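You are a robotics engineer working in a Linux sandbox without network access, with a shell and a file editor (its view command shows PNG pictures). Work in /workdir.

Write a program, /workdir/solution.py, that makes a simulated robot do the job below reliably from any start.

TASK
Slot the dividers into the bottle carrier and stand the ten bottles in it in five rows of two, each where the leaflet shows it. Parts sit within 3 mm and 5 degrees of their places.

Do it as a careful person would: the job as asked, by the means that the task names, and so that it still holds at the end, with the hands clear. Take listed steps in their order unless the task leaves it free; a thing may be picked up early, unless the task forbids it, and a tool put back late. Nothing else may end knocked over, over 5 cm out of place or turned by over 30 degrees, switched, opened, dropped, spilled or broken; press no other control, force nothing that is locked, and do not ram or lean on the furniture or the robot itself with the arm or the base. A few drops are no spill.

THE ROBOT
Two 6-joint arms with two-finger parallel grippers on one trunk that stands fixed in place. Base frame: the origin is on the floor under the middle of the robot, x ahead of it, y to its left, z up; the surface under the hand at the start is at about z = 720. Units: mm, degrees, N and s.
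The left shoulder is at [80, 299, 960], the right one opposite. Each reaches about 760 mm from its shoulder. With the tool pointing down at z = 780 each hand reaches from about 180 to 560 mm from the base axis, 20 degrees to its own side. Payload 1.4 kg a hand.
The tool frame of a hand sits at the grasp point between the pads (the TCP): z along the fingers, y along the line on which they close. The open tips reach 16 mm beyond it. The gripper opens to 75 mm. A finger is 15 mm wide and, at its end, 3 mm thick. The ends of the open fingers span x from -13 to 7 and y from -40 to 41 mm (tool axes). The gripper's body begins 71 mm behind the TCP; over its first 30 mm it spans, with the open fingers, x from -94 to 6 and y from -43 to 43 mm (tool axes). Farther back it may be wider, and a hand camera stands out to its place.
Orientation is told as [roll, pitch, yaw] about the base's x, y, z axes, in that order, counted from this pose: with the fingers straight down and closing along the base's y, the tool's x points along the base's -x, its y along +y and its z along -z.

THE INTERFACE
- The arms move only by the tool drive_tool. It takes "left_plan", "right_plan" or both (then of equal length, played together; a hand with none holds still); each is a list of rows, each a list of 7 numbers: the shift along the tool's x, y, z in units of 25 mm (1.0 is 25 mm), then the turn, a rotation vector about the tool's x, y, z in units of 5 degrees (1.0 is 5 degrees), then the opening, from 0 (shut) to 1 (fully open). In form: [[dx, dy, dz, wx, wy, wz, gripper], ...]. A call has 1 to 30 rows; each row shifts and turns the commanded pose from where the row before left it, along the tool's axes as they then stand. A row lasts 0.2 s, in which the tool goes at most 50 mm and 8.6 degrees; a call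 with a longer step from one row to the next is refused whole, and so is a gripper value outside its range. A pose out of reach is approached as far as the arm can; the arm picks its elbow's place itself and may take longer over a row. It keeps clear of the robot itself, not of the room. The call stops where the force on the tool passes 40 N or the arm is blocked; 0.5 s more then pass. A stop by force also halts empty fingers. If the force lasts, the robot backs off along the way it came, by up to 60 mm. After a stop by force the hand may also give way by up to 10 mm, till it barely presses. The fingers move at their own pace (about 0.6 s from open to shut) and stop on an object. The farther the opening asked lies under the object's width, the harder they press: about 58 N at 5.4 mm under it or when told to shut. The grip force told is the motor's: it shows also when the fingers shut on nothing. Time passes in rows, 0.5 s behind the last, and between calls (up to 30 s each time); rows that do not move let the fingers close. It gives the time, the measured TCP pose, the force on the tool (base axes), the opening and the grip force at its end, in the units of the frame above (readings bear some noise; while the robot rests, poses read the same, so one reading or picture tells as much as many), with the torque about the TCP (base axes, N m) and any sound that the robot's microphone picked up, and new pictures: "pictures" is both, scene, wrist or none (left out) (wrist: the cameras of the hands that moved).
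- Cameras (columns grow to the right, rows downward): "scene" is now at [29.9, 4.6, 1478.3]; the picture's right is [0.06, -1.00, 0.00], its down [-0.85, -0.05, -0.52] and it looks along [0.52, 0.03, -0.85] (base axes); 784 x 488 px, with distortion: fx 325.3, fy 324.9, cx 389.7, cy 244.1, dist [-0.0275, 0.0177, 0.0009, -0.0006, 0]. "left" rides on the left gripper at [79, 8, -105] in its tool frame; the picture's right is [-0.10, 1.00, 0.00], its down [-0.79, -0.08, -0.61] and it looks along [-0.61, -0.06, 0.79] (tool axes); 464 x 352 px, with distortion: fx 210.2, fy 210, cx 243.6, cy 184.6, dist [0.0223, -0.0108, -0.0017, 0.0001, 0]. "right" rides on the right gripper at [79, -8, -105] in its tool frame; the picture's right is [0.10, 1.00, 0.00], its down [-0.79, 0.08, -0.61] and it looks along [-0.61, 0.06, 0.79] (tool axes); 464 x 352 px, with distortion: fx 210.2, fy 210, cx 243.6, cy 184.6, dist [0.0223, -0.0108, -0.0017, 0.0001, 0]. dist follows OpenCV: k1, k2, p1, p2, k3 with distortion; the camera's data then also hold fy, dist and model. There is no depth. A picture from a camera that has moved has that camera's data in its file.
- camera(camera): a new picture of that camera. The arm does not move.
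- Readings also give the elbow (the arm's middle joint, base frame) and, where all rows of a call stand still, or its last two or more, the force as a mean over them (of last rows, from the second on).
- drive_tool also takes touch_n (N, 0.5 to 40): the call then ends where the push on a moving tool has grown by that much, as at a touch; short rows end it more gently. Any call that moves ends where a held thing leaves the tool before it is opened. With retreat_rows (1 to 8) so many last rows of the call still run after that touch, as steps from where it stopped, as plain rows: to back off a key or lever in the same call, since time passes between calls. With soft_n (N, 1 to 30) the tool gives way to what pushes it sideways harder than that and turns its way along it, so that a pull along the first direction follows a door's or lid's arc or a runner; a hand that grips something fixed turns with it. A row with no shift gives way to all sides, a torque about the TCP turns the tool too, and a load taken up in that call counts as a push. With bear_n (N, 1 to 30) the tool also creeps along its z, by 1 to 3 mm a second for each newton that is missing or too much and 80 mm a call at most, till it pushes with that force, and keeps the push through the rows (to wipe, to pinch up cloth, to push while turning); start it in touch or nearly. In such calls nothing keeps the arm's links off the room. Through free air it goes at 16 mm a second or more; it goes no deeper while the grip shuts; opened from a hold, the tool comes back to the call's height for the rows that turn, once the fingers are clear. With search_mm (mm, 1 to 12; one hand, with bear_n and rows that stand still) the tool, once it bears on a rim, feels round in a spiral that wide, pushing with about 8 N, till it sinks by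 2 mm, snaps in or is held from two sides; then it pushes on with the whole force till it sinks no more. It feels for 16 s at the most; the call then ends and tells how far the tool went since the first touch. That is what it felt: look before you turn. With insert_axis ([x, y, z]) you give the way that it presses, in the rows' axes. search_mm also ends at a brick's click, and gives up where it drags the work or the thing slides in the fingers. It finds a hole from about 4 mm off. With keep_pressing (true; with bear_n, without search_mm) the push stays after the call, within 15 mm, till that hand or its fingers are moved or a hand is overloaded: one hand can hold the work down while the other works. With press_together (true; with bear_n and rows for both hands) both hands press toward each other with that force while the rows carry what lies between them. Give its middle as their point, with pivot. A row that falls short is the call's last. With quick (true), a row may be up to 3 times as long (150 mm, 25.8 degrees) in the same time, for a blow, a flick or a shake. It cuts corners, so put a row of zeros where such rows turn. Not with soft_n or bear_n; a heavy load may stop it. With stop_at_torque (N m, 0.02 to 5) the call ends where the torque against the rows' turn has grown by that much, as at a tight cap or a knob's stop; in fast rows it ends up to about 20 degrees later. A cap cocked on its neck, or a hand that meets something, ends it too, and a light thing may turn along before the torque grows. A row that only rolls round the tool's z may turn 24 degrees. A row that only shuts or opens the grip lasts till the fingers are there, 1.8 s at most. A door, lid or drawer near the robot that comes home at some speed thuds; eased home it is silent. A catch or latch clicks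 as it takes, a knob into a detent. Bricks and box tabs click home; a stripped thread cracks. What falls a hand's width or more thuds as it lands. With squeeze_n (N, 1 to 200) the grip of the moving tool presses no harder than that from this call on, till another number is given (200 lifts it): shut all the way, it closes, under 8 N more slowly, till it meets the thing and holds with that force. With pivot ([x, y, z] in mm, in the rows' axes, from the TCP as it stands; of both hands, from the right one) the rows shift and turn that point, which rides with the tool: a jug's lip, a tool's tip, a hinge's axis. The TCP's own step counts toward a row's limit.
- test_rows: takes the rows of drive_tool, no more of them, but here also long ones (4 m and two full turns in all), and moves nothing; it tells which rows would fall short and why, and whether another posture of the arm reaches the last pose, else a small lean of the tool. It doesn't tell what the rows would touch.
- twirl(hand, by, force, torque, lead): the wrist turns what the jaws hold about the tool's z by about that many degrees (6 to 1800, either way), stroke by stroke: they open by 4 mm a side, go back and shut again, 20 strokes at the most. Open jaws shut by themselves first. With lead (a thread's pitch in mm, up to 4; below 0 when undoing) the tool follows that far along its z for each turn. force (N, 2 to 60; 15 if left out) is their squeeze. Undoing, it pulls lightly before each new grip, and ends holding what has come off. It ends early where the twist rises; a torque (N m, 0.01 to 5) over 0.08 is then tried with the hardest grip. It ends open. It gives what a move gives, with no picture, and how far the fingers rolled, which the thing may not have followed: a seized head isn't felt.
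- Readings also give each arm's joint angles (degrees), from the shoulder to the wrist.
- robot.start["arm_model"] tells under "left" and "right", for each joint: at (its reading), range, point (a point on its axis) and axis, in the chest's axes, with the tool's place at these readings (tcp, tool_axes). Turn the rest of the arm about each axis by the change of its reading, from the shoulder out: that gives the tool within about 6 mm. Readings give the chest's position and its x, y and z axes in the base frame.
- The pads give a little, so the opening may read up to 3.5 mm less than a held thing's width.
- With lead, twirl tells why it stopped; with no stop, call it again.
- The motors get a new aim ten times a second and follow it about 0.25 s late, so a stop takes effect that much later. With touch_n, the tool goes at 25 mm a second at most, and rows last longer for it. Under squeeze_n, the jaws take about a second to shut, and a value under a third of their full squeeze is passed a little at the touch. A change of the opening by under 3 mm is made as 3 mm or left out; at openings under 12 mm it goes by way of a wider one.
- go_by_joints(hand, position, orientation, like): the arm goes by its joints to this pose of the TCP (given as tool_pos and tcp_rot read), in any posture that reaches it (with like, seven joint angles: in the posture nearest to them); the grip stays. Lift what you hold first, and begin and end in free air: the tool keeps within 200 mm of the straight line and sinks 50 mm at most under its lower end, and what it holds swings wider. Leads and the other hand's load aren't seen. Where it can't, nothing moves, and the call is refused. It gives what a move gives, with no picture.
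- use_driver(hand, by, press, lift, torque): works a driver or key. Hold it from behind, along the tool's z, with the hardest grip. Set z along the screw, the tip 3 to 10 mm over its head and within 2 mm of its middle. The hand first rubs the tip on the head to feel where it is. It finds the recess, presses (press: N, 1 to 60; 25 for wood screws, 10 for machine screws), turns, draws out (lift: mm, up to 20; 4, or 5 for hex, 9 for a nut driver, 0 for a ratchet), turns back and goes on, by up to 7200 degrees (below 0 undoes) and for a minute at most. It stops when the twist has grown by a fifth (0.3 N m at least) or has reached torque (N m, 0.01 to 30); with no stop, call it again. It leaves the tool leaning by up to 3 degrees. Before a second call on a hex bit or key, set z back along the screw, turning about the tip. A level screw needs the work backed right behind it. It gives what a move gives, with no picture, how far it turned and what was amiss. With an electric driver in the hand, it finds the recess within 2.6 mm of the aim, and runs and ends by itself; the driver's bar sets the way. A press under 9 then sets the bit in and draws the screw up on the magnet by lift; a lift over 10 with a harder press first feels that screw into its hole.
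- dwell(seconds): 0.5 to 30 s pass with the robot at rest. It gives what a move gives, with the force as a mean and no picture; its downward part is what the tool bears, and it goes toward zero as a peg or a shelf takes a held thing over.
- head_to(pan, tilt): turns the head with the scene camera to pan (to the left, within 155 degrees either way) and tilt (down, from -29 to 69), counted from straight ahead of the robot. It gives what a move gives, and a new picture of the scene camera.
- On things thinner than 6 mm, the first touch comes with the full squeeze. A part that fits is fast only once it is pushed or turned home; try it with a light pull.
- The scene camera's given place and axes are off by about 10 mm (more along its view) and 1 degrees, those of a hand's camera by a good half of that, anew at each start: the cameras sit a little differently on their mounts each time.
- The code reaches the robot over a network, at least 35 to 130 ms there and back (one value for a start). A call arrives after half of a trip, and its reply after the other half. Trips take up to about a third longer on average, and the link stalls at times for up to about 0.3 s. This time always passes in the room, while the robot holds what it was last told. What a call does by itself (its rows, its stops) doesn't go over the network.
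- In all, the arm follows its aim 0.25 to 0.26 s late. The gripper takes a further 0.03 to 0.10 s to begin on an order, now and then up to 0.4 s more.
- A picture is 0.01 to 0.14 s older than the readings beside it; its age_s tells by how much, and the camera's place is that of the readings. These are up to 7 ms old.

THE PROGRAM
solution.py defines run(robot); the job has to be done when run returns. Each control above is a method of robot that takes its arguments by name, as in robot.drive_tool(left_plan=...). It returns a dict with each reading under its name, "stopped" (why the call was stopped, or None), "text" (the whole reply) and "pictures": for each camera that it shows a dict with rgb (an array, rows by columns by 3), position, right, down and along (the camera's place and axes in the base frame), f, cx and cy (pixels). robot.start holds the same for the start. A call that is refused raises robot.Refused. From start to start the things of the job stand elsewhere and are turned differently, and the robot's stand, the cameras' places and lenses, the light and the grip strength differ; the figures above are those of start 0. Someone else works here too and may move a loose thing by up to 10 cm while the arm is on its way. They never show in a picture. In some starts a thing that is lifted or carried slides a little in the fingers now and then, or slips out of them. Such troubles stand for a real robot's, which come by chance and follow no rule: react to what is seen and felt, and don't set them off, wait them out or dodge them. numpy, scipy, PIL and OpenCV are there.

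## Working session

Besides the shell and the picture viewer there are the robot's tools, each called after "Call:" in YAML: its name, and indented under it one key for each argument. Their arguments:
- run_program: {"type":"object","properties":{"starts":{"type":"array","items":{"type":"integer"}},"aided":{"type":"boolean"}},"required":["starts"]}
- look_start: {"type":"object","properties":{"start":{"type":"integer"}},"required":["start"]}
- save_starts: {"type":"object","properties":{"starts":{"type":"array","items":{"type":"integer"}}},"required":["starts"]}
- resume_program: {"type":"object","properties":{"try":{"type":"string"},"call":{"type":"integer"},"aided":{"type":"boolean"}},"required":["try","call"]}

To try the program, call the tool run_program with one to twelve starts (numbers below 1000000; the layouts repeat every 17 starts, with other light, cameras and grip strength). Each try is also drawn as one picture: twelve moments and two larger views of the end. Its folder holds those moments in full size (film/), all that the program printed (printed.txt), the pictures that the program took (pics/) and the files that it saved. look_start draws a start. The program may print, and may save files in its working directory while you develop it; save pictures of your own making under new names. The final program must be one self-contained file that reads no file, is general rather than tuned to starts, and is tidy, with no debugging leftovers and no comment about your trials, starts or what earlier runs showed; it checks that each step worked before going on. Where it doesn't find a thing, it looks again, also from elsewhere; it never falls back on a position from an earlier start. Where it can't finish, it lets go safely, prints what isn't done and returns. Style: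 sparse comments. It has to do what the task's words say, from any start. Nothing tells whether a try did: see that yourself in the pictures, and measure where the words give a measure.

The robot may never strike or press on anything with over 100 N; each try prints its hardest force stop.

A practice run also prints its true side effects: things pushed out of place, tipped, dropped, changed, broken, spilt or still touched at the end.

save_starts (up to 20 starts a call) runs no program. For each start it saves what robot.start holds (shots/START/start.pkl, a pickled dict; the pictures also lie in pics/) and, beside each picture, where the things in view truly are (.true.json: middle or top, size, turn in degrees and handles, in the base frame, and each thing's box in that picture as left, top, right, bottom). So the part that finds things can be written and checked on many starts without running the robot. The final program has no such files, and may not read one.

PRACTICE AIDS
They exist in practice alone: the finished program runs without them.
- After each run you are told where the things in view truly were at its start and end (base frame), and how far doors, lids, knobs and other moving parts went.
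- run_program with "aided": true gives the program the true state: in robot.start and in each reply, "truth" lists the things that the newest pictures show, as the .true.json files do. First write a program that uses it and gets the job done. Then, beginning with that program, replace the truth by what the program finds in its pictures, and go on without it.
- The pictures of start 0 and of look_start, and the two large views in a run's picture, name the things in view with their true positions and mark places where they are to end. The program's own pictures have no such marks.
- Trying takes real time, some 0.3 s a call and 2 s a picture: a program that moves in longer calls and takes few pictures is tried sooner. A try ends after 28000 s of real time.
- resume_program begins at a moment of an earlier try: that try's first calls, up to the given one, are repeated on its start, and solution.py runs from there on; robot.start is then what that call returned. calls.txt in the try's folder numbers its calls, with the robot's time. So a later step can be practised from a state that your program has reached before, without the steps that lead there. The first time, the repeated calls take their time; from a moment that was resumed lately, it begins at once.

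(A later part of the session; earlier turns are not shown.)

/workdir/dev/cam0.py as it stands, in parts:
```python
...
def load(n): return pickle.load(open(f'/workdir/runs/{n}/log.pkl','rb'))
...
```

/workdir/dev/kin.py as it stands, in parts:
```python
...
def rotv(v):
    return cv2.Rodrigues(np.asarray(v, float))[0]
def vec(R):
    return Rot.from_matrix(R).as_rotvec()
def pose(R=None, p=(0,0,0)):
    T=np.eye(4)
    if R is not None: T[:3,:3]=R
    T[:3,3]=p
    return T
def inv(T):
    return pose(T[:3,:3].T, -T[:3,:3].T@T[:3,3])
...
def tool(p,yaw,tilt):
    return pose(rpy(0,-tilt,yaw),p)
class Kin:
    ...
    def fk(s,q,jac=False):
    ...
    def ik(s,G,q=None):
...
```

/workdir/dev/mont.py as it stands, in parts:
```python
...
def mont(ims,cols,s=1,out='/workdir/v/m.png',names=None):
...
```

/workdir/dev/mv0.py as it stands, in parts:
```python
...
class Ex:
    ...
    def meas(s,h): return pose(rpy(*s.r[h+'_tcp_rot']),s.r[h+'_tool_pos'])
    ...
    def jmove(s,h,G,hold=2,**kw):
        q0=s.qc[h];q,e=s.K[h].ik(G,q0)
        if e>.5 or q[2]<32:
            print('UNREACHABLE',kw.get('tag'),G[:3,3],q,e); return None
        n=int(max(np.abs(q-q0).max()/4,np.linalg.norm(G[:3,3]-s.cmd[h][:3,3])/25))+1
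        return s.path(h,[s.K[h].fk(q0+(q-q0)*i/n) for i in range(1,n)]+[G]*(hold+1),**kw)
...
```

```bash
cd /workdir/dev; cat cam0.py off.py mont.py; cat ex4.py
```

```text
from kin import *
import pickle
from mont import mont
np.set_printoptions(precision=2,suppress=True,linewidth=170)
def campose(p):
    R=np.array([p['right'],p['down'],p['along']]).T
    return pose(Rot.from_matrix(R).as_matrix(),p['position'])
def proj(p,T,X):
    X=(np.asarray(X,float)-T[:3,3])@T[:3,:3]
    z=np.maximum(X[...,2],1);x=X[...,0]/z;y=X[...,1]/z;r=np.minimum(x*x+y*y,3);k1,k2,p1,p2,_=p['dist']
    s=1+k1*r+k2*r*r
    return np.stack([p['f']*(x*s+2*p1*x*y+p2*(r+2*x*x))+p['cx'],p['fy']*(y*s+p1*(r+2*y*y)+2*p2*x*y)+p['cy']],-1)
def load(n): return pickle.load(open(f'/workdir/runs/{n}/log.pkl','rb'))
def boxedges(lo,hi):
    E=[]
    for a in range(3):
        b,c=(a+1)%3,(a+2)%3
        for u in(lo,hi):
            for v in(lo,hi):
                p=np.zeros(3);p[b]=u[b];p[c]=v[c];q=p.copy();p[a]=lo[a];q[a]=hi[a];E.append((p,q))
    return E
def ap(T,X): return np.asarray(X,float)@T[:3,:3].T+T[:3,3]
def drawseg(im,p,T,a,b,s=1,col=(0,255,0)):
    X=np.linspace(a,b,20); ok=ap(inv(T),X)[:,2]>20
    uv=(proj(p,T,X[ok])+.5)*s-.5
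    if len(uv)>1: cv2.polylines(im,[np.int32(np.clip(uv,-5000,5000)*16)],False,col,1,cv2.LINE_AA,4)
def tpose(t): return pose(rotv([0,0,np.radians(t['yaw']+90)]),[*t['centre'][:2],t['foot_top_z'][0]])
from cam0 import *
G0=dict(W=70,L=160,Li=150,H=102,wall=68,Wi=61,Wg=65,floor=8,rib=35,ribw=2.5,g1=30.5,g2=91.5,gw=3.5,s0=62,s1=86,sw=42,lw=22,l0=20,l1=60,rr=1.0,
  dl=63.5,dh=72,dt=2.5,nw=4,nh=30)
def carrier(g):
    globals().update({'_'+k:v for k,v in g.items()})
    E=[];B=[]
    def add(nm,a,b,br=(0,0,0),n=None): E.append((nm,np.array(a,float),np.array(b,float),np.array(br,float),n))
    for s in(-1,1):
        add('wo',(s*_W,-_Li+3,_wall),(s*_W,_Li-3,_wall),(-s,0,0))
        ys=[-_Li-3,-_g2,-_g1,_g1,_g2,_Li+3]
        for a,b in zip(ys,ys[1:]): add('wi',(s*_Wi,a+8,_wall),(s*_Wi,b-8,_wall),(s,0,0))
        add('rib',(s*_ribw,-_Li+3,_rib),(s*_ribw,_Li-3,_rib),(-s,0,0))
        add('foot',(s*_W,-_L+3,0),(s*_W,_L-3,0))
        add('foot',(-_W+3,s*_L,0),(_W-3,s*_L,0))
        add('ho',(-_W+5,s*(_L-_rr),_H-_rr),(_W-5,s*(_L-_rr),_H-_rr),n=((0,s,0),(0,0,1)))
        add('hi',(-_W+5,s*(_Li+_rr),_H-_rr),(_W-5,s*(_Li+_rr),_H-_rr),n=((0,-s,0),(0,0,1)))
        for y,o in((_L,1),(_Li,-1)):
            add('s0',(-_sw+3,s*y,_s0),(_sw-3,s*y,_s0))
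            add('s1',(-_sw+3,s*(y-o*_rr),_s1+_rr),(_sw-3,s*(y-o*_rr),_s1+_rr),n=((0,s*o,0),(0,0,-1)))
            for t in(-1,1): add('sw',(t*_sw,s*y,_s0+3),(t*_sw,s*y,_s1-3))
        for t in(-1,1):
            add('corner',(t*_W,s*_L,3),(t*_W,s*_L,_s1-2),n=((t,0,0),(0,s,0)))
            add('post',(t*_W,s*_Li,_wall+2),(t*_W,s*_Li,_s1),n=((t,0,0),(0,-s,0)))
            for y in ys[1:-1]: add('groove',(s*_Wi,y+t*_gw,_floor+6),(s*_Wi,y+t*_gw,_wall-8),(0,t,0))
            B.append(((t*_sw,s*_Li,0),(t*_W,s*_L,_s1)))
        add('label',(-_W,s*_lw,_l0+2),(-_W,s*_lw,_l1-2),(0,-s,0))
        B+=[((s*_Wi,-_L,0),(s*_W,_L,_wall)),((-_W,s*_Li,0),(_W,s*_L,_s0)),((-_W,s*(_Li+_rr),_s1+_rr),(_W,s*(_L-_rr),_H-_rr))]
    add('label',(-_W,-_lw+2,_l0),(-_W,_lw-2,_l0),(0,0,1));add('label',(-_W,-_lw+2,_l1),(-_W,_lw-2,_l1),(0,0,-1))
    B+=[((-_W,-_L,0),(_W,_L,_floor)),((-_ribw,-_L,0),(_ribw,_L,_rib))]
    return E,B
def divider(g):
    globals().update({'_'+k:v for k,v in g.items()})
    E=[]
    def add(nm,a,b,br=(0,0,0),n=None): E.append((nm,np.array(a,float),np.array(b,float),np.array(br,float),n))
    for s in(-1,1):
        add('dtop',(-_dl+6,s*_dt,_dh),(_dl-6,s*_dt,_dh),(0,-s,0))
        for t in(-1,1):
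            add('dend',(t*_dl,s*_dt,8),(t*_dl,s*_dt,_dh-6),n=((t,0,0),(0,s,0)))
            add('dbot',(t*10,s*_dt,0),(t*26,s*_dt,0))
            add('notch',(t*_nw,s*_dt,6),(t*_nw,s*_dt,_nh-3),n=((-t,0,0),(0,s,0)))
        add('ntop',(-1,s*_dt,_nh),(1,s*_dt,_nh))
    return E,[((-_dl,-_dt,0),(_dl,_dt,_dh))]
def hidden(eye,X,B):
    B=np.array(B,float);lo=B.min(1)+.15;hi=B.max(1)-.15
    d=(eye-X)[:,None];d=np.where(np.abs(d)<1e-9,1e-9,d)
    a=(lo-X[:,None])/d;b=(hi-X[:,None])/d
    t0=np.minimum(a,b).max(2);t1=np.maximum(a,b).min(2)
    return ((t0<t1)&(t1>0)&(t0<1)).any(1)
def grads(rgb):
    f=cv2.GaussianBlur(rgb.astype(np.float32),(0,0),.6)
    f=60*np.log(f+25)
    f=f@np.array([[.33,.9,.45],[.34,-.9,.45],[.33,0,-.9]],np.float32)
    return cv2.Scharr(f,-1,1,0)/32,cv2.Scharr(f,-1,0,1)/32
def cands(gr,uv,n,pol,R,K=5):
    s=np.arange(-R-.5,R+.51,.5);t=np.stack([-n[:,1],n[:,0]],1)
    gx=0;gy=0
    for o in(-2,-1,0,1,2):
        m=(uv[:,None]+s[None,:,None]*n[:,None]+o*t[:,None]).astype(np.float32)
        gx=gx+cv2.remap(gr[0],m,None,cv2.INTER_CUBIC)/5;gy=gy+cv2.remap(gr[1],m,None,cv2.INTER_CUBIC)/5
    gn=gx*n[:,None,:1]+gy*n[:,None,1:];gt=gx*t[:,None,:1]+gy*t[:,None,1:]
    m=np.linalg.norm(gn,axis=2);mt=np.linalg.norm(gt,axis=2)
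    a,b,c=m[:,:-2],m[:,1:-1],m[:,2:]
    ok=(b>a)&(b>=c)&(gn[:,1:-1,0]*pol[:,None]>=0)
    e=np.maximum(b-1.5*mt[:,1:-1],0)
    st=np.where(ok,e*e/(e*e+2.0**2),0)
    pos=s[1:-1]+.25*(a-c)/np.minimum(a-2*b+c,-1e-6)
    i=np.argsort(-st,1)[:,:K]
    st=np.take_along_axis(st,i,1)
    return np.where(st>0,np.take_along_axis(pos,i,1),0),st
def soft(r,d,st,sig,out=.15):
    w=st*np.exp(-.5*((d-r[...,None])/sig)**2);W=w.sum(-1)
    return (w*d).sum(-1)/(W+1e-9),W/(W+out),np.log1p(W/out)
def search(A,d,st,M=200,wt=.3):
    A=A.astype(np.float32);d=d.astype(np.float32);st=st.astype(np.float32)
    x=np.random.default_rng(0).normal(size=(M,A.shape[1])).astype(np.float32);x[0]=0
    for sig in(4,3,3,2,2,1.5,1.5,1,1,.8,.8):
        m,w,ll=soft(x@A.T,d,st,sig)
        sc=ll.sum(1)*wt-.5*(x*x).sum(1);k=np.argsort(-sc)[:max(8,int(len(x)*(.6 if sig<4 else 1)))]
        w=w[k]*wt/sig**2;m=m[k]
        H=(A.T[None]*w[:,None])@A+np.eye(A.shape[1],dtype=np.float32)
        x=np.linalg.solve(H,((w*m)@A)[...,None])[...,0]
    return x[0]
def samples(p,T,objs,g,mask=None,fix=None):
    X=[];Tn=[];Br=[];nm=[];oi=[];cnt=[];k=0
    for o,(fn,O) in enumerate(objs):
        E,B=fn(g);eye=ap(inv(O),T[:3,3])
        for name,a,b,br,n in E:
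            if fix is None:
                c=int(np.clip(np.linalg.norm(np.cross(b-a,(a+b)/2-eye))/np.linalg.norm((a+b)/2-eye)**2*p['f']/4,1,80))
                if n is not None and np.dot(n[0],eye-a)*np.dot(n[1],eye-a)>0: c=0
            else: c=fix[0][k]
            k+=1;cnt.append(c)
            X.append(ap(O,a+(b-a)*((np.arange(c)+.5)/max(c,1))[:,None]));Tn+=[O[:3,:3]@(b-a)/np.linalg.norm(b-a)]*c;Br+=[O[:3,:3]@br]*c;nm+=[name]*c;oi+=[o]*c
    X=np.vstack(X)
    if fix is not None: return X[fix[1]]
    uv=proj(p,T,X);Xc=ap(inv(T),X);h,w=p['rgb'].shape[:2]
    ok=(Xc[:,2]>30)&(uv[:,0]>3)&(uv[:,0]<w-4)&(uv[:,1]>3)&(uv[:,1]<h-4)
    for fn,O in objs: ok&=~hidden(ap(inv(O),T[:3,3]),ap(inv(O),X),fn(g)[1])
    if mask is not None: ok[ok]=~mask[uv[ok,1].round().astype(int),uv[ok,0].round().astype(int)]
    X=X[ok];uv=uv[ok];t=proj(p,T,X+np.array(Tn)[ok]*.1)-uv;t/=np.linalg.norm(t,axis=1)[:,None];n=np.stack([t[:,1],-t[:,0]],1)
    pol=np.sign(((proj(p,T,X+np.array(Br)[ok]*.1)-uv)*n).sum(1))
    D=np.stack([((proj(p,T,X+e*.01)-uv)*n).sum(1)*100 for e in np.eye(3)],1)
    return dict(X=X,uv=uv,n=n,pol=pol,D=D,nm=np.array(nm)[ok],oi=np.array(oi)[ok],fix=(cnt,ok))
def jac(S,c): return np.hstack([S['D'],np.cross(S['X']-c,S['D'])])
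def nudge(T,d): return pose(rotv(d[3:])@T[:3,:3],T[:3,3]+d[:3])
def gripmask(L,h):
    a=np.array([r['pictures'][h]['rgb'] for r in L if h in r['pictures'] and r[h+'_gripper_width']>70]).astype(float)
    s=np.log((a[...,0]+8)/(a[...,2]+8));s=cv2.blur(np.percentile(np.abs(s),85,axis=0),(3,3))
    m=(s<.25);m[:130]=0;m[300:,100:400]=1
    return cv2.dilate(cv2.morphologyEx(m.astype(np.uint8),cv2.MORPH_OPEN,np.ones((3,3))),np.ones((9,9)))>0
def objects(L):
    o=[]
    for t in L[0]['truth']:
        s=t['size']
        if 'carrier' in t['name']: o.append((carrier,tpose(t)))
        elif t['name']=='divider': o.append((divider,tpose(t)))
        elif 'tray' not in t['name']: o.append((lambda g,s=s:([],[((-26,-26,0),(26,26,s[2]))]),tpose(t)))
    return o
def draw(p,S,w=None,s=2,flip=True):
    im=cv2.resize(p['rgb'][:,:,::-1],None,fx=s,fy=s,interpolation=cv2.INTER_CUBIC)
    for i,u in enumerate(S['uv']): cv2.circle(im,tuple(np.int32(((u+.5)*s-.5)*16).tolist()),14,(0,255,0) if w is None or w[i]>.5 else (0,0,255),-1,cv2.LINE_AA,4)
    return im[::-1,::-1].copy() if flip else im
import cv2,sys,numpy as np
def mont(ims,cols,s=1,out='/workdir/v/m.png',names=None):
    ims=[cv2.resize(i,None,fx=s,fy=s,interpolation=cv2.INTER_CUBIC) for i in ims]
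    H=max(i.shape[0] for i in ims);W=max(i.shape[1] for i in ims)
    rows=(len(ims)+cols-1)//cols
    M=np.zeros((H*rows,W*cols,3),np.uint8)
    for k,i in enumerate(ims):
        if names: cv2.putText(i,str(names[k]),(4,14),0,.5,(0,255,255),1)
        M[k//cols*H:k//cols*H+i.shape[0],k%cols*W:k%cols*W+i.shape[1]]=i
    cv2.imwrite(out,M)
if __name__=='__main__':
    f=sys.argv[3:]
    ims=[cv2.imread(x) for x in f]
    ims=[i[::-1,::-1].copy() if i.shape[1]==464 else i for i in ims]
    mont(ims,int(sys.argv[1]),float(sys.argv[2]),names=[x.split('/')[-1] for x in f])
import sys
def run(robot):
    sys.stdout=open('out.txt','w')
    E=Ex(robot);h='left';K=E.K[h]
    def rep(tag):
        qm=K.ik(E.meas(h),E.q(h))[0]
        print(tag,E.r['time_s'],'cmd-q',E.qc[h]-qm,'q',qm,E.r.get(h+'_mean force'),E.r[h+'_moment'])
    E.move(h,E.cmd[h],quiet=True);rep('0')
    P=[tool([380,200,1000],0,0),tool([560,0,950],-30,45),tool([520,320,940],20,15)]
    for k in range(3):
        for i,G in enumerate(P):
            (E.jmove if k<2 else E.move)(h,G,quiet=True);rep(f'P{i}')
    E.jmove(h,tool([560,0,900],-30,45),quiet=True);rep('B')
    q0=E.qc[h].copy()
    for a in [0,.5,1,1.2,1.4,1.6,1.8,2,2.2,2.4,2.4,2.4,1.4,1.4,.6,.4,.2,0,-.2,-.4,-1,-2,-2,1,1,-1,0]:
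        G=K.fk(q0+a*np.array([.5,1,-1,1,1,1]))
        E.path(h,[G,G],quiet=True);rep(f'{a:4}')
    t=time.time()
    for i in range(5): robot.camera(camera='left')
    print(time.time()-t, robot.camera(camera='scene').keys())
    E.save(); sys.stdout.flush()
```

View /workdir/start0/pics/000_scene.png

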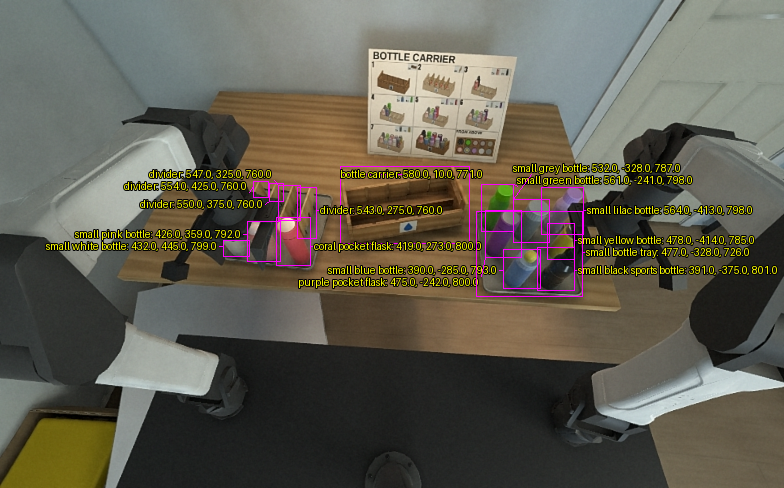

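```bash
cd /workdir/dev; cat vlog.py; cat ex2.py; cat kcal.py; cat grip.py | head -90
```

```text
import pickle,sys,re
from mont import *
L=pickle.load(open(f'/workdir/runs/{sys.argv[1]}/log.pkl','rb'))
ims=[];n=[]
for i,r in enumerate(L):
    for c,p in r['pictures'].items():
        nm=f"{i}:{r.get('tag')}:{c}"
        if re.search(sys.argv[2],nm):
            im=p['rgb'][:,:,::-1]
            ims.append((im[::-1,::-1] if c!='scene' else im).copy());n.append(nm)
mont(ims,int(sys.argv[3]),float(sys.argv[4]),names=n)
def run(robot):
    E=Ex(robot)
    tr={}
    for t in robot.start['truth']: tr.setdefault(t['name'],[]).append(t)
    c=tr['bottle carrier'][0]; C=pose(rotv([0,0,np.radians(c['yaw']+90)]),[*c['centre'][:2],720])
    for h,sg in (('left',1),('right',-1)):
        home=E.cmd[h]
        E.jmove(h,tool([380,sg*200,1000],0,0),tag='up')
        for i,(x,y,z,yaw,tilt) in enumerate([(-130,100,260,0,0),(-60,110,200,-60,15),(-30,100,140,-70,15),(-60,60,130,-95,10),(-80,20,130,-95,10),(-60,60,130,-40,20),(-80,90,130,0,15),(-70,30,120,0,25),(-110,30,70,0,25),(-110,0,50,-10,45),(-140,0,140,-10,10),(-110,60,140,40,10),(-90,90,140,70,10),(-140,60,240,0,0)]):
            E.jmove(h,C@tool([x,sg*y,z],sg*yaw,tilt),pics='both' if i in(4,9,12) else 'wrist',tag=f'{h}{i}')
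        E.jmove(h,tool([380,sg*200,1000],0,0),tag='up')
        for i,(x,y,z,yaw,tilt) in enumerate([(420,320,980,0,10),(520,320,940,0,15),(500,250,930,60,20),(500,420,930,-60,20),(340,420,940,-30,25),(340,320,900,0,35),(340,200,880,30,35),(340,200,980,0,0)]):
            E.jmove(h,tool([x,sg*y,z],sg*yaw,tilt),pics='wrist',tag=f'{h}b{i}')
        E.jmove(h,tool([250,sg*450,1000],0,0),tag='home',pics='both')
    E.jmove('left',tool([330,80,950],0,0),tag='hand')
    E.jmove('right',tool([300,-50,1030],90,50),tag='hand',pics='both')
    E.jmove('left',tool([330,120,950],70,0),tag='hand')
    E.move('right',E.cmd['right'],tag='hand',pics='both')
    E.g['left']=0
    E.jmove('left',tool([330,120,950],-90,0),tag='hand',pics='wrist')
    E.move('right',E.cmd['right'],tag='hand',pics='both')
    E.save()
from off import *
from scipy.optimize import least_squares
g,V=pickle.load(open('ba.pkl','rb'))
out=[]
for run in('004_start13','004_start14','004_start6'):
    L=load(run)
    for h in('left','right'):
        K=Kin(L[0]['arm_model'][h],np.array([0,0,960.]))
        def pred(r,x):
            q=np.array(r[h+'_joint angles'])[K.idx];T=K.fk(q)
            return K.fk(q+x[:6])@nudge(inv(T)@campose(r['pictures'][h]),np.r_[x[6:9],np.radians(x[9:12])])
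        vs=[v for v in V if v['run']==run and v['h']==h and v['q']>.6]
        def f(x):
            o=[]
            for v in vs:
                P=pred(L[v['i']],x);T=v['T'];o.append(np.r_[T[:3,3]-P[:3,3],3*np.degrees(vec(T[:3,:3]@P[:3,:3].T))])
            return np.r_[np.ravel(o),x/np.r_[[1.5]*6,[5]*3,[.5]*3]]
        x=least_squares(f,np.zeros(12),loss='soft_l1').x
        for i,r in enumerate(L):
            if h in r['pictures'] and r.get('tag','x')[0] in 'lr': out.append(dict(run=run,i=i,h=h,T=pred(r,x),tag=r['tag']))
pickle.dump(out,open('kcal.pkl','wb'))
L=load('004_start13');ims=[];nm=[]
pick=dict(black=['rightb5','rightb4'],pink=['leftb5'],green=['left7','left8'],blue=['rightb5','rightb6'],coral=['leftb6'],lilac=['rightb3'],purple=['rightb6'],white=['leftb5'],yellow=['rightb4'],grey=['rightb5'])
for t in L[0]['truth']:
    for k in pick:
        if k in t['name']:
            for tag in pick[k]:
                v=[v for v in out if v['run']=='004_start13' and v['tag']==tag][0];p=L[v['i']]['pictures'][v['h']]
                c=tpose(t)[:3,3];d=c-v['T'][:3,3];e=np.array([d[1],-d[0],0]);e/=np.linalg.norm(e)
                u,z=np.meshgrid(np.arange(-35,35,.25),np.arange(170,-15,-.25))
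                m=proj(p,v['T'],c+u[...,None]*e+z[...,None]*[0,0,1]).astype(np.float32)
                im=cv2.remap(p['rgb'][:,:,::-1].copy(),m,None,cv2.INTER_CUBIC);im=((im/255)**.7*255).astype(np.uint8)
                for zz in range(0,170,10):
                    y=(170-zz)*4;cv2.line(im,(0,y),(14,y),(0,255,255));cv2.line(im,(266,y),(280,y),(0,255,255));cv2.putText(im,str(zz),(0,y-2),0,.35,(0,255,255))
                ims.append(im);nm.append(k)
mont(ims,7,1,names=nm)
from off import *
from scipy.optimize import least_squares
L=load('005_start2');p=[r for r in L if r.get('tag')=='w1'][0]['pictures']['left']
HE={'left':pose(rotv(np.radians([-28.43,-31.39,91.75])),[79.2,7.8,-105.4]),'right':pose(rotv(np.radians([-30.57,-27.75,81.1])),[79.2,-7.8,-104.35])}
def px(u): return (np.array(u)+.5)/4-.5+[64,122]
def tri(a,b,s):
    f=lambda X:np.r_[proj(p,HE['left'],X+[0,s*37.5,0])-px(a),proj(p,HE['left'],X)-px(b)]
    return least_squares(f,[0,0,0]).x
def on(a,s,ax,val):
    f=lambda X:np.r_[proj(p,HE['left'],X+[0,s*37.5,0])-px(a),X[ax]-val]
    return least_squares(f,[0,0,0]).x
A=[tri(a,b,-1) for a,b in[((493,208),(712,190)),((425,315),(680,298)),((167,577),(503,562)),((128,648),(490,630))]]
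B=[tri(a,b,1) for a,b in[((960,170),(732,190)),((1035,268),(766,292)),((1280,472),(918,497)),((1320,525),(940,545)),((1416,678),(980,698)),((765,637),(385,655))]]
print(np.array(A),np.array(B))
y0=(A[0][1]+B[0][1])/2
SEG=[(-1,A[0],A[1]),(-1,A[1],A[2]),(-1,A[2],A[3]),(-1,A[3],on((310,820),-1,2,A[3][2])),(-1,on((520,700),-1,1,y0-2),on((522,270),-1,1,y0)),
 (1,B[1],B[0]),(1,B[2],B[1]),(1,B[4],B[3]),(1,on((1275,840),1,2,B[4][2]),B[4]),(1,on((943,230),1,1,y0),on((995,610),1,1,y0+2)),(1,on((985,624),1,2,B[5][2]),B[5]),
 (-1,on((521,250),-1,1,y0),on((509,208),-1,1,y0)),(1,on((946,170),1,1,y0),on((942,210),1,1,y0))]
side=np.array([s[0] for s in SEG]);P=np.array([[s[1],s[2]] for s in SEG]);P0=P.copy()
V=[];C={}
def addv(s,r):
    for h,p in r['pictures'].items():
        if h!='scene': V.append(dict(k=(s,h),p=p,w=r[h+'_gripper_width'],gr=grads(p['rgb'])));C[s,h]=HE[h]
for s in range(17): addv(s,pickle.load(open(f'../shots/{s}/start.pkl','rb')))
for s in(2,5):
    for r in load(f'005_start{s}'):
        if r.get('tag','').startswith('w'): addv(s,r)
for s in(13,6,14):
    for r in load(f'004_start{s}'):
        if r.get('tag','')[-2:] in('b1','b2','b5'): addv(s,r)
def samp(v):
    m=np.array([1,1 if v['k'][1]=='left' else -1,1]);T=C[v['k']];X=[];t=[];si=[];fr=[]
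    for i,(s,(a,b)) in enumerate(zip(side,P)):
        if i in(3,4,8,9,10,11,12) and v['w']<50: continue
        n=int(min(20,max(3,np.linalg.norm(b-a)/2.5)));f=np.linspace(.1,.9,n)
        X.append((a+(b-a)*f[:,None]+[0,s*v['w']/2,0])*m);t+=[(b-a)*m]*n;si+=[i]*n;fr+=list(f)
    X=np.vstack(X);p=v['p'];uv=proj(p,T,X);t=proj(p,T,X+np.array(t)*1e-3)-uv;t/=np.linalg.norm(t,axis=1)[:,None];n=np.stack([t[:,1],-t[:,0]],1)
    D=np.stack([((proj(p,T,X+e*.01)-uv)*n).sum(1)*100 for e in np.eye(3)],1)
    return dict(X=X,uv=uv,n=n,D=D,si=np.array(si),fr=np.array(fr),pol=-np.ones(len(X))*m[1],m=m)
sd=np.array([6,6,7,.01,.01,.01]);keys=list(C)
for it in range(16):
    if it in(0,1,6):
        for k in keys:
            v=[v for v in V if v['k']==k][0];S=samp(v);d,st=cands(v['gr'],S['uv'],S['n'],S['pol'],45 if it==0 else 15)
            C[k]=nudge(C[k],search(-jac(S,C[k][:3,3])*sd,d,st,400)*sd)
    n=6*len(P)+6*len(keys);H=np.zeros((n,n));b=np.zeros(n);R=[]
    for v in V:
        S=samp(v);d,st=cands(v['gr'],S['uv'],S['n'],S['pol'],6,3);m,w,_=soft(np.zeros(len(d)),d,st,max(.6,2-it*.15));v['S']=S;v['wt']=w
        J=np.zeros((len(m),n));o=6*len(P)+6*keys.index(v['k']);J[:,o:o+6]=-jac(S,C[v['k']][:3,3])
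        for i in range(len(m)): J[i,6*S['si'][i]:6*S['si'][i]+6]=np.r_[S['D'][i]*S['m']*(1-S['fr'][i]),S['D'][i]*S['m']*S['fr'][i]]
        H+=J.T@(J*w[:,None]);b+=J.T@(w*m);R.append(np.c_[m,w,S['si']])
    dev=np.array([np.r_[C[k][:3,3]-HE[k[1]][:3,3],vec(C[k][:3,:3]@HE[k[1]][:3,:3].T)] for k in keys])
    pr=np.r_[np.ones(6*len(P))*.01,np.tile(1/sd**2,len(keys))];b-=pr*np.r_[np.zeros(6*len(P)),dev.ravel()]
    x=np.linalg.solve(H+np.diag(pr),b);P+=x[:6*len(P)].reshape(P.shape)
    for j,k in enumerate(keys): C[k]=nudge(C[k],x[6*len(P)+6*j:][:6])
R=np.vstack(R)
for i in range(len(P)):
    r=R[R[:,2]==i];print(side[i],P[i].round(2).tolist(),'inl %.2f rms %.2f'%(r[:,1].mean(),np.sqrt((r[:,0]**2*r[:,1]).sum()/r[:,1].sum())))
dev[:,3:]*=57.3;print(dev.mean(0),dev.std(0),np.abs(dev).max(0));print([(k,dev[keys.index(k)].round(1).tolist()) for k in keys if k[0] in(13,14,6)])
print(np.array([v['wt'].mean() for v in V[:34]]))
pickle.dump(C,open('he.pkl','wb'))
```

```bash
cd /workdir/dev; python -c "
from cam0 import *
L=load('004_start6')
ims=[];nm=[]
for r in L[1:]:
    for h in('left','right'):
        if r['tag'].startswith(h) and h in r['pictures']:
            ims.append(r['pictures'][h]['rgb'][::-1,::-1,::-1].copy());nm.append(r['tag'])
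print(nm)
mont(ims[::3][:16],4,1,names=nm[::3])
st=L[0]
print(st['arm_model']['left']); print(st['truth'][0]); print([k for k in st])
"
```

```text
['left5', 'left6', 'left7', 'left8', 'left9', 'left10', 'left11', 'left12', 'leftb0', 'leftb1', 'leftb2', 'leftb3', 'leftb4', 'leftb5', 'leftb6', 'leftb7', 'right1', 'right2', 'right3', 'right5', 'right6', 'right7', 'right8', 'right9', 'right10', 'right11', 'right12', 'rightb0', 'rightb1', 'rightb2', 'rightb3', 'rightb4', 'rightb5', 'rightb6', 'rightb7']
{'at': [-10.07, 5.34, 0.0, 90.86, 83.66, 90.86, -11.17], 'range': [[-148.0, 173.0], [-88.0, 118.0], [0.0, 0.0], [2.0, 175.0], [-88.0, 88.0], [2.0, 178.0], [-118.0, 118.0]], 'point': [[60.0, 300.0, -40.9], [79.7, 303.5, 0.0], [79.7, 303.5, 0.0], [103.9, 307.8, 262.9], [350.1, 351.5, 296.1], [389.2, 358.5, 222.2], [350.3, 352.1, 186.8]], 'axis': [[0.0, 0.0, -1.0], [-0.1749, 0.9846, 0.0], [0.0, 0.0, 0.0], [-0.1749, 0.9846, 0.0], [-0.1749, 0.9846, 0.0], [0.9846, 0.1749, 0.0025], [0.0002, -0.0153, 0.9999]], 'slides': [False, False, False, False, False, False, False], 'tcp': [306.2, 354.9, 55.8], 'tool_axes': [[-0.9998, 0.0192, 0.0004], [0.0192, 0.9997, 0.0153], [-0.0002, 0.0153, -0.9999]]}
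{'name': 'bottle carrier', 'centre': [574.0, -21.0, 771.0], 'size': [320.0, 140.0, 102.0], 'yaw': -104.0, 'tilt': 0, 'foot_top_z': [720.0, 822.0]}
['stopped', 'text', 'time_s', 'left_tool_pos', 'left_tcp_rot', 'left_ft_force', 'left_moment', 'left_gripper_width', 'left_gripper_force', 'left_joint angles', 'left_elbow', 'right_tool_pos', 'right_tcp_rot', 'right_ft_force', 'right_moment', 'right_gripper_width', 'right_gripper_force', 'right_joint angles', 'right_elbow', 'chest position', 'chest axes', 'head pan, tilt', 'truth', 'pictures', 'arm_model']
```

View /workdir/v/m.png

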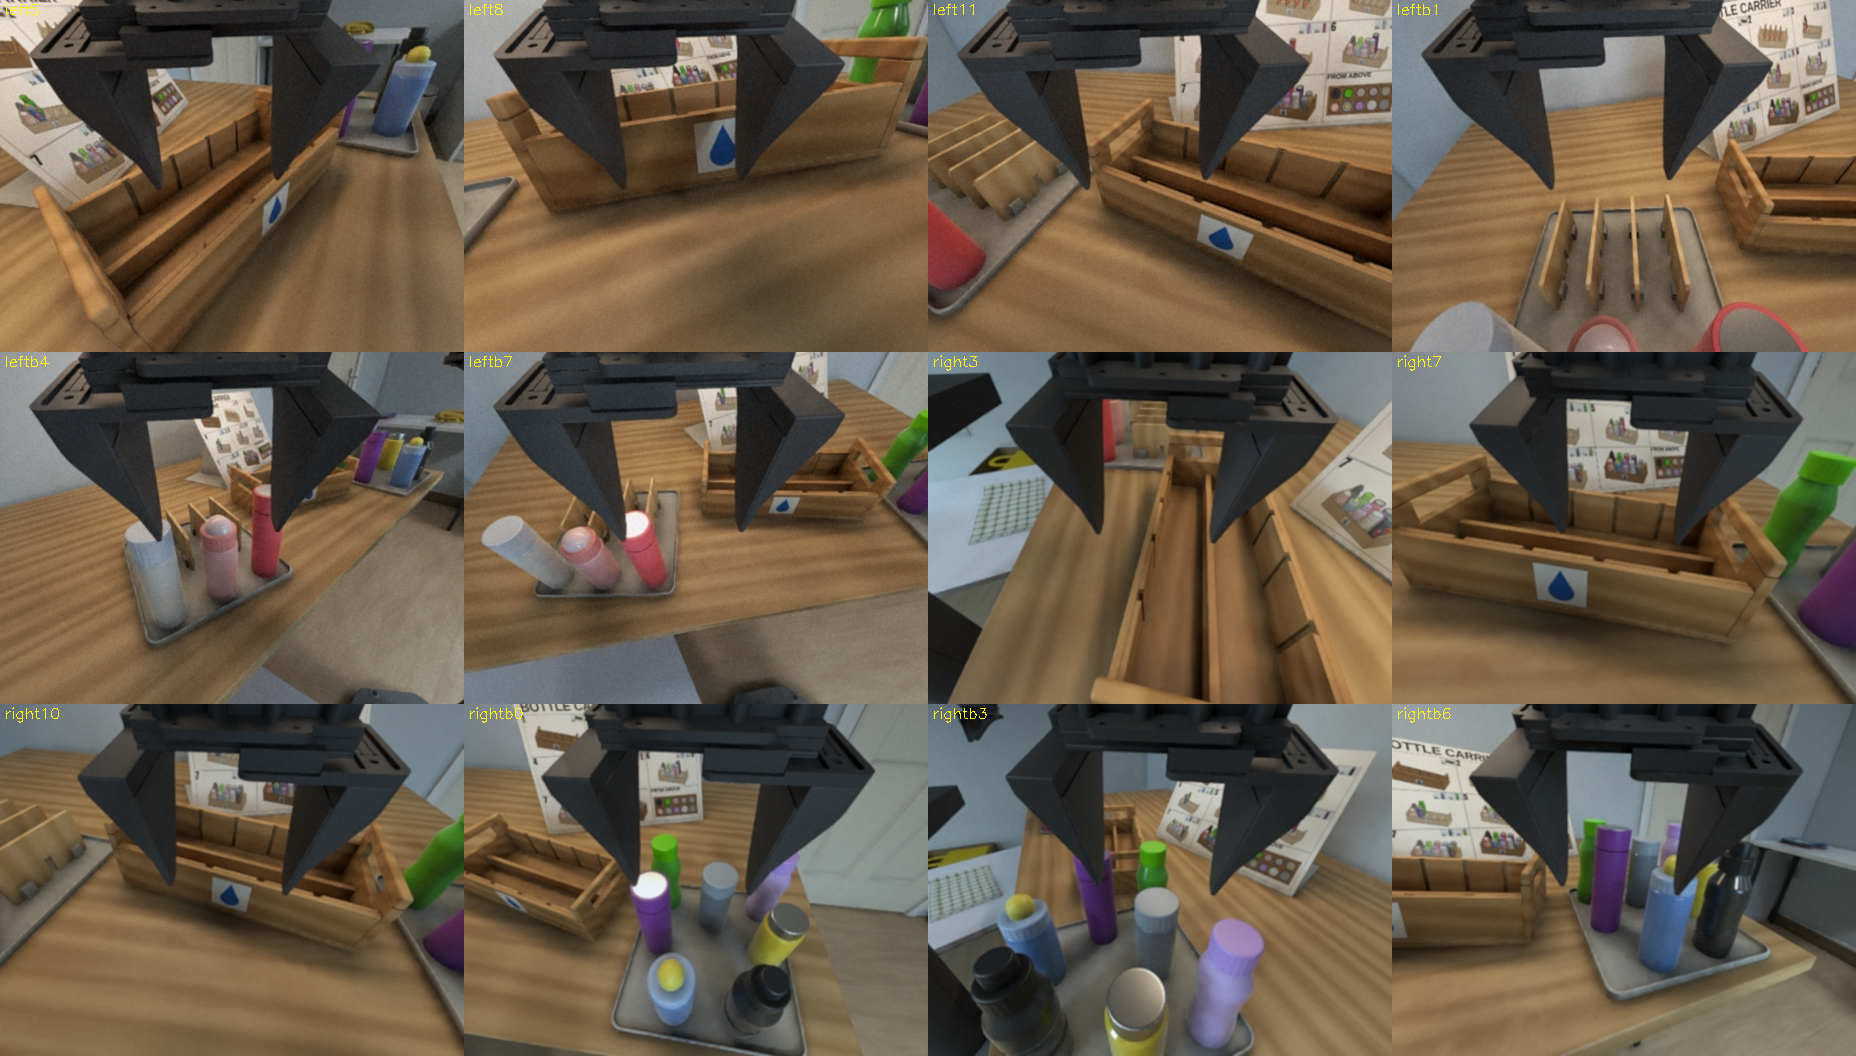

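```bash
cd /workdir/dev; cat > ex5.py <<'E'
import sys
def run(robot):
    sys.stdout=open('out.txt','w')
    E=Ex(robot);rng=np.random.default_rng(1);D=[]
    H=('left','right')
    def qm(h): return E.K[h].ik(E.meas(h),E.q(h))[0]
    def both(Q):
        k={}
        for h in H:
            A=E.cmd[h];rows=[]
            for q in Q[h]:
                T=E.K[h].fk(q);d=inv(A)@T;A=T
                rows.append([float(x) for x in (*(d[:3,3]/25),*(np.degrees(vec(d[:3,:3]))/5),1)])
            E.cmd[h]=A;E.qc[h]=q;k[h+'_plan']=rows
        E.r=robot.drive_tool(**k)
        if E.r['stopped']: print(E.r['stopped'])
    t0=time.time()
    for h,s in zip(H,(1,-1)): E.jmove(h,tool([600,s*130,960],-s*18,45),quiet=True)
    q0={h:E.qc[h].copy() for h in H};band=np.array([.35,1.1,1,.9,.7,.9])
    for mode,n in(('p1',50),('p2',40)):
        for i in range(n):
            q={h:qm(h) for h in H}
            a={h:band*rng.uniform(.8,3.2 if mode=='p1' else 2.4,6)*np.where(rng.normal(size=6)*1.2>q[h]-q0[h],1,-1) for h in H}
            both({h:[q[h]+a[h]]*int(mode[1])+[q[h]] for h in H})
            for h in H: D.append((mode,h,a[h],qm(h)-q[h]))
    for mode,amp in(('A',[x*(-1)**i for i,x in enumerate(np.linspace(2.6,1,9))]),('B',np.repeat([x*(-1)**i for i,x in enumerate(np.linspace(1.9,.8,7))],2)),('C',[-2.5,-2.5,0,.5,.8,1,1,1])):
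        for i in range(10):
            c={h:q0[h]+rng.normal(size=6)*.3 for h in H}
            both({h:[c[h]+band*x*[1,1,-1,1,1,1] for x in amp]+[c[h]] for h in H})
            for h in H: D.append((mode,h,c[h]-q0[h],qm(h)-c[h]))
    print(E.r['time_s'],time.time()-t0)
    r=robot.go_by_joints(hand='left',position=[400,250,1000],orientation=[0,-20,0]);E.r=r
    print(r['text'])
    E.cmd['left']=tool([400,250,1000],0,20);E.qc['left']=E.K['left'].ik(E.cmd['left'])[0]
    E.jmove('left',tool([600,130,960],-18,45),quiet=True)
    for i in range(6):
        both({h:[q0[h]+band*x*[1,1,-1,1,1,1] for x in amp]+[q0[h]] for h in H})
        for h in H: D.append(('D',h,q0[h]*0,qm(h)-q0[h]))
    pickle.dump(D,open('d.pkl','wb'));sys.stdout.flush()
E
cat kin.py mv0.py ex5.py > ../solution.py
```

```text
(no output)
```

Call:
run_program:
  starts: [14,3,8]
  aided: true

```text
start 14: the program crashed; ended at 14 s after 8 calls; force stops 0; side effects: none; picture: runs/007_start14/film.png
truly, at the start (base frame, mm): bottle carrier middle [533.0, -4.0, 771.0], turned -92.0 degrees; divider middle [560.0, 393.0, 760.0], turned -100.0 degrees; divider middle [550.0, 344.0, 760.0], turned -100.0 degrees; divider middle [541.0, 295.0, 760.0], turned -100.0 degrees; divider middle [532.0, 246.0, 760.0], turned -100.0 degrees; small black sports bottle middle [387.0, -364.0, 801.0], turned 0.0 degrees; small pink bottle middle [425.0, 342.0, 792.0], turned 27.0 degrees; small green bottle middle [559.0, -233.0, 798.0], turned 74.0 degrees; small blue bottle middle [387.0, -274.0, 793.0], turned 111.0 degrees; coral pocket flask middle [409.0, 257.0, 800.0], turned 138.0 degrees; small lilac bottle middle [559.0, -405.0, 798.0], turned -175.0 degrees; purple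 pocket flask middle [473.0, -233.0, 800.0], turned -138.0 degrees; small white bottle middle [441.0, 426.0, 799.0], turned -111.0 degrees; small yellow bottle middle [473.0, -405.0, 785.0], turned -64.0 degrees; small grey bottle middle [528.0, -319.0, 787.0], turned -27.0 degrees; small bottle tray middle [473.0, -319.0, 726.0], turned -90.0 degrees
truly, at the end (base frame, mm): bottle carrier middle [533.0, -4.0, 771.0], turned -92.0 degrees; divider middle [560.0, 393.0, 760.0], turned -100.0 degrees; divider middle [550.0, 344.0, 760.0], turned -100.0 degrees; divider middle [541.0, 295.0, 760.0], turned -100.0 degrees; divider middle [532.0, 246.0, 760.0], turned -100.0 degrees; small black sports bottle middle [387.0, -364.0, 801.0], turned 0.0 degrees; small pink bottle middle [425.0, 342.0, 792.0], turned 27.0 degrees; small green bottle middle [559.0, -233.0, 798.0], turned 74.0 degrees; small blue bottle middle [387.0, -274.0, 793.0], turned 111.0 degrees; coral pocket flask middle [409.0, 257.0, 800.0], turned 138.0 degrees; small lilac bottle middle [559.0, -405.0, 798.0], turned -175.0 degrees; purple pocket flask middle [473.0, -233.0, 800.0], turned -138.0 degrees; small white bottle middle [441.0, 426.0, 799.0], turned -111.0 degrees; small yellow bottle middle [473.0, -405.0, 785.0], turned -64.0 degrees; small grey bottle middle [528.0, -319.0, 787.0], turned -27.0 degrees; divider tray middle [512.0, 326.0, 732.0], turned -100.0 degrees
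Traceback (most recent call last):
  File "solution.py", line 111, in run
    both({h:[q[h]+a[h]]*int(mode[1])+[q[h]] for h in H})
    ~~~~^^^^^^^^^^^^^^^^^^^^^^^^^^^^^^^^^^^^^^^^^^^^^^^^
  File "solution.py", line 102, in both
    E.r=robot.drive_tool(**k)
        ~~~~~~~~~~~~~~~~^^^^^
Refused: row 1 steps farther than a row can; nothing moved

start 3: the program crashed; ended at 14 s after 8 calls; force stops 0; side effects: none; picture: runs/007_start3/film.png
truly, at the start (base frame, mm): bottle carrier middle [573.0, -6.0, 771.0], turned -94.0 degrees; divider middle [518.0, 395.0, 760.0], turned -91.0 degrees; divider middle [517.0, 345.0, 760.0], turned -91.0 degrees; divider middle [515.0, 295.0, 760.0], turned -91.0 degrees; divider middle [514.0, 245.0, 760.0], turned -91.0 degrees; small black sports bottle middle [399.0, -399.0, 801.0], turned 0.0 degrees; small pink bottle middle [393.0, 323.0, 792.0], turned 36.0 degrees; small green bottle middle [571.0, -268.0, 798.0], turned 74.0 degrees; small blue bottle middle [399.0, -309.0, 793.0], turned 111.0 degrees; coral pocket flask middle [391.0, 237.0, 800.0], turned 147.0 degrees; small lilac bottle middle [571.0, -440.0, 798.0], turned -175.0 degrees; purple pocket flask middle [485.0, -268.0, 800.0], turned -138.0 degrees; small white bottle middle [395.0, 409.0, 799.0], turned -102.0 degrees; small yellow bottle middle [485.0, -440.0, 785.0], turned -64.0 degrees; small grey bottle middle [540.0, -354.0, 787.0], turned -27.0 degrees; small bottle tray middle [485.0, -354.0, 726.0], turned -90.0 degrees
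truly, at the end (base frame, mm): bottle carrier middle [573.0, -6.0, 771.0], turned -94.0 degrees; divider middle [518.0, 395.0, 760.0], turned -91.0 degrees; divider middle [517.0, 345.0, 760.0], turned -91.0 degrees; divider middle [515.0, 295.0, 760.0], turned -91.0 degrees; divider middle [514.0, 245.0, 760.0], turned -91.0 degrees; small black sports bottle middle [399.0, -399.0, 801.0], turned 0.0 degrees; small pink bottle middle [393.0, 323.0, 792.0], turned 36.0 degrees; small green bottle middle [571.0, -268.0, 798.0], turned 74.0 degrees; small blue bottle middle [399.0, -309.0, 793.0], turned 111.0 degrees; coral pocket flask middle [391.0, 237.0, 800.0], turned 147.0 degrees; small lilac bottle middle [571.0, -440.0, 798.0], turned -175.0 degrees; purple pocket flask middle [485.0, -268.0, 800.0], turned -138.0 degrees; small white bottle middle [395.0, 409.0, 799.0], turned -102.0 degrees; small yellow bottle middle [485.0, -440.0, 785.0], turned -64.0 degrees; small grey bottle middle [540.0, -354.0, 787.0], turned -27.0 degrees; divider tray middle [481.0, 321.0, 732.0], turned -91.0 degrees
Traceback (most recent call last):
  File "solution.py", line 111, in run
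    both({h:[q[h]+a[h]]*int(mode[1])+[q[h]] for h in H})
    ~~~~^^^^^^^^^^^^^^^^^^^^^^^^^^^^^^^^^^^^^^^^^^^^^^^^
  File "solution.py", line 102, in both
    E.r=robot.drive_tool(**k)
        ~~~~~~~~~~~~~~~~^^^^^
Refused: row 1 steps farther than a row can; nothing moved

start 8: the program crashed; ended at 13 s after 8 calls; force stops 0; side effects: none; picture: runs/007_start8/film.png
truly, at the start (base frame, mm): bottle carrier middle [569.0, 17.0, 771.0], turned -80.0 degrees; divider middle [538.0, 443.0, 760.0], turned -79.0 degrees; divider middle [548.0, 394.0, 760.0], turned -79.0 degrees; divider middle [558.0, 345.0, 760.0], turned -79.0 degrees; divider middle [568.0, 296.0, 760.0], turned -79.0 degrees; small black sports bottle middle [395.0, -400.0, 801.0], turned 3.0 degrees; small pink bottle middle [433.0, 345.0, 792.0], turned 48.0 degrees; small green bottle middle [560.0, -260.0, 798.0], turned 77.0 degrees; small blue bottle middle [390.0, -310.0, 793.0], turned 114.0 degrees; coral pocket flask middle [450.0, 261.0, 800.0], turned 159.0 degrees; small lilac bottle middle [569.0, -432.0, 798.0], turned -172.0 degrees; purple pocket flask middle [474.0, -265.0, 800.0], turned -135.0 degrees; small white bottle middle [416.0, 429.0, 799.0], turned -90.0 degrees; small yellow bottle middle [483.0, -437.0, 785.0], turned -61.0 degrees; small grey bottle middle [534.0, -348.0, 787.0], turned -24.0 degrees; small bottle tray middle [479.0, -351.0, 726.0], turned -87.0 degrees
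truly, at the end (base frame, mm): bottle carrier middle [569.0, 17.0, 771.0], turned -80.0 degrees; divider middle [538.0, 443.0, 760.0], turned -79.0 degrees; divider middle [548.0, 394.0, 760.0], turned -79.0 degrees; divider middle [558.0, 345.0, 760.0], turned -79.0 degrees; divider middle [568.0, 296.0, 760.0], turned -79.0 degrees; small black sports bottle middle [395.0, -400.0, 801.0], turned 3.0 degrees; small pink bottle middle [433.0, 345.0, 792.0], turned 48.0 degrees; small green bottle middle [560.0, -260.0, 798.0], turned 77.0 degrees; small blue bottle middle [390.0, -310.0, 793.0], turned 114.0 degrees; coral pocket flask middle [450.0, 261.0, 800.0], turned 159.0 degrees; small lilac bottle middle [569.0, -432.0, 798.0], turned -172.0 degrees; purple pocket flask middle [474.0, -265.0, 800.0], turned -135.0 degrees; small white bottle middle [416.0, 429.0, 799.0], turned -90.0 degrees; small yellow bottle middle [483.0, -437.0, 785.0], turned -61.0 degrees; small grey bottle middle [534.0, -348.0, 787.0], turned -24.0 degrees; carrier leaflet middle [828.0, -28.0, 853.0], turned -102.0 degrees
Traceback (most recent call last):
  File "solution.py", line 111, in run
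    both({h:[q[h]+a[h]]*int(mode[1])+[q[h]] for h in H})
    ~~~~^^^^^^^^^^^^^^^^^^^^^^^^^^^^^^^^^^^^^^^^^^^^^^^^
  File "solution.py", line 102, in both
    E.r=robot.drive_tool(**k)
        ~~~~~~~~~~~~~~~~^^^^^
Refused: row 2 steps farther than a row can; nothing moved
```

```bash
cd /workdir/runs; ls; cat 007_start3/out.txt; python -c "import matplotlib; print(matplotlib.__version__)"
```

```text
002_start16
003_start1
004_start13
004_start14
004_start6
005_start2
005_start5
006_start14
007_start14
007_start3
007_start8Traceback (most recent call last):
  File "<string>", line 1, in <module>
    import matplotlib; print(matplotlib.__version__)
    ^^^^^^^^^^^^^^^^^
ModuleNotFoundError: No module named 'matplotlib'
```

```bash
cd /workdir/dev; python - <<'E'
s=open('ex5.py').read()
s=s.replace("            both({h:[q[h]+a[h]]*int","""            for h in H:
                while np.linalg.norm((E.K[h].fk(q[h]+a[h])-E.K[h].fk(q[h]))[:3,3])>48 or np.linalg.norm((E.K[h].fk(q[h]+a[h])-E.cmd[h])[:3,3])>48: a[h][1:4]*=.9
            both({h:[q[h]+a[h]]*int""").replace("np.linspace(2.6,1,9)","np.linspace(2,1,9)").replace("[1,1,-1,1,1,1]","[1,1,-1,-1,-1,.8]").replace("'out.txt','w'","'out.txt','w',1")
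s=s.replace("                T=E.K[h].fk(q);d=inv(A)@T;A=T","""                T=E.K[h].fk(q);d=inv(A)@T
                f=max(1,np.linalg.norm(d[:3,3])/49,np.linalg.norm(vec(d[:3,:3]))/.148)
                if f>1: print('clip',f)
                d=pose(rotv(vec(d[:3,:3])/f),d[:3,3]/f);A=A@d""")
open('ex5.py','w').write(s)
E
cat kin.py mv0.py ex5.py > ../solution.py
```

```text
(no output)
```

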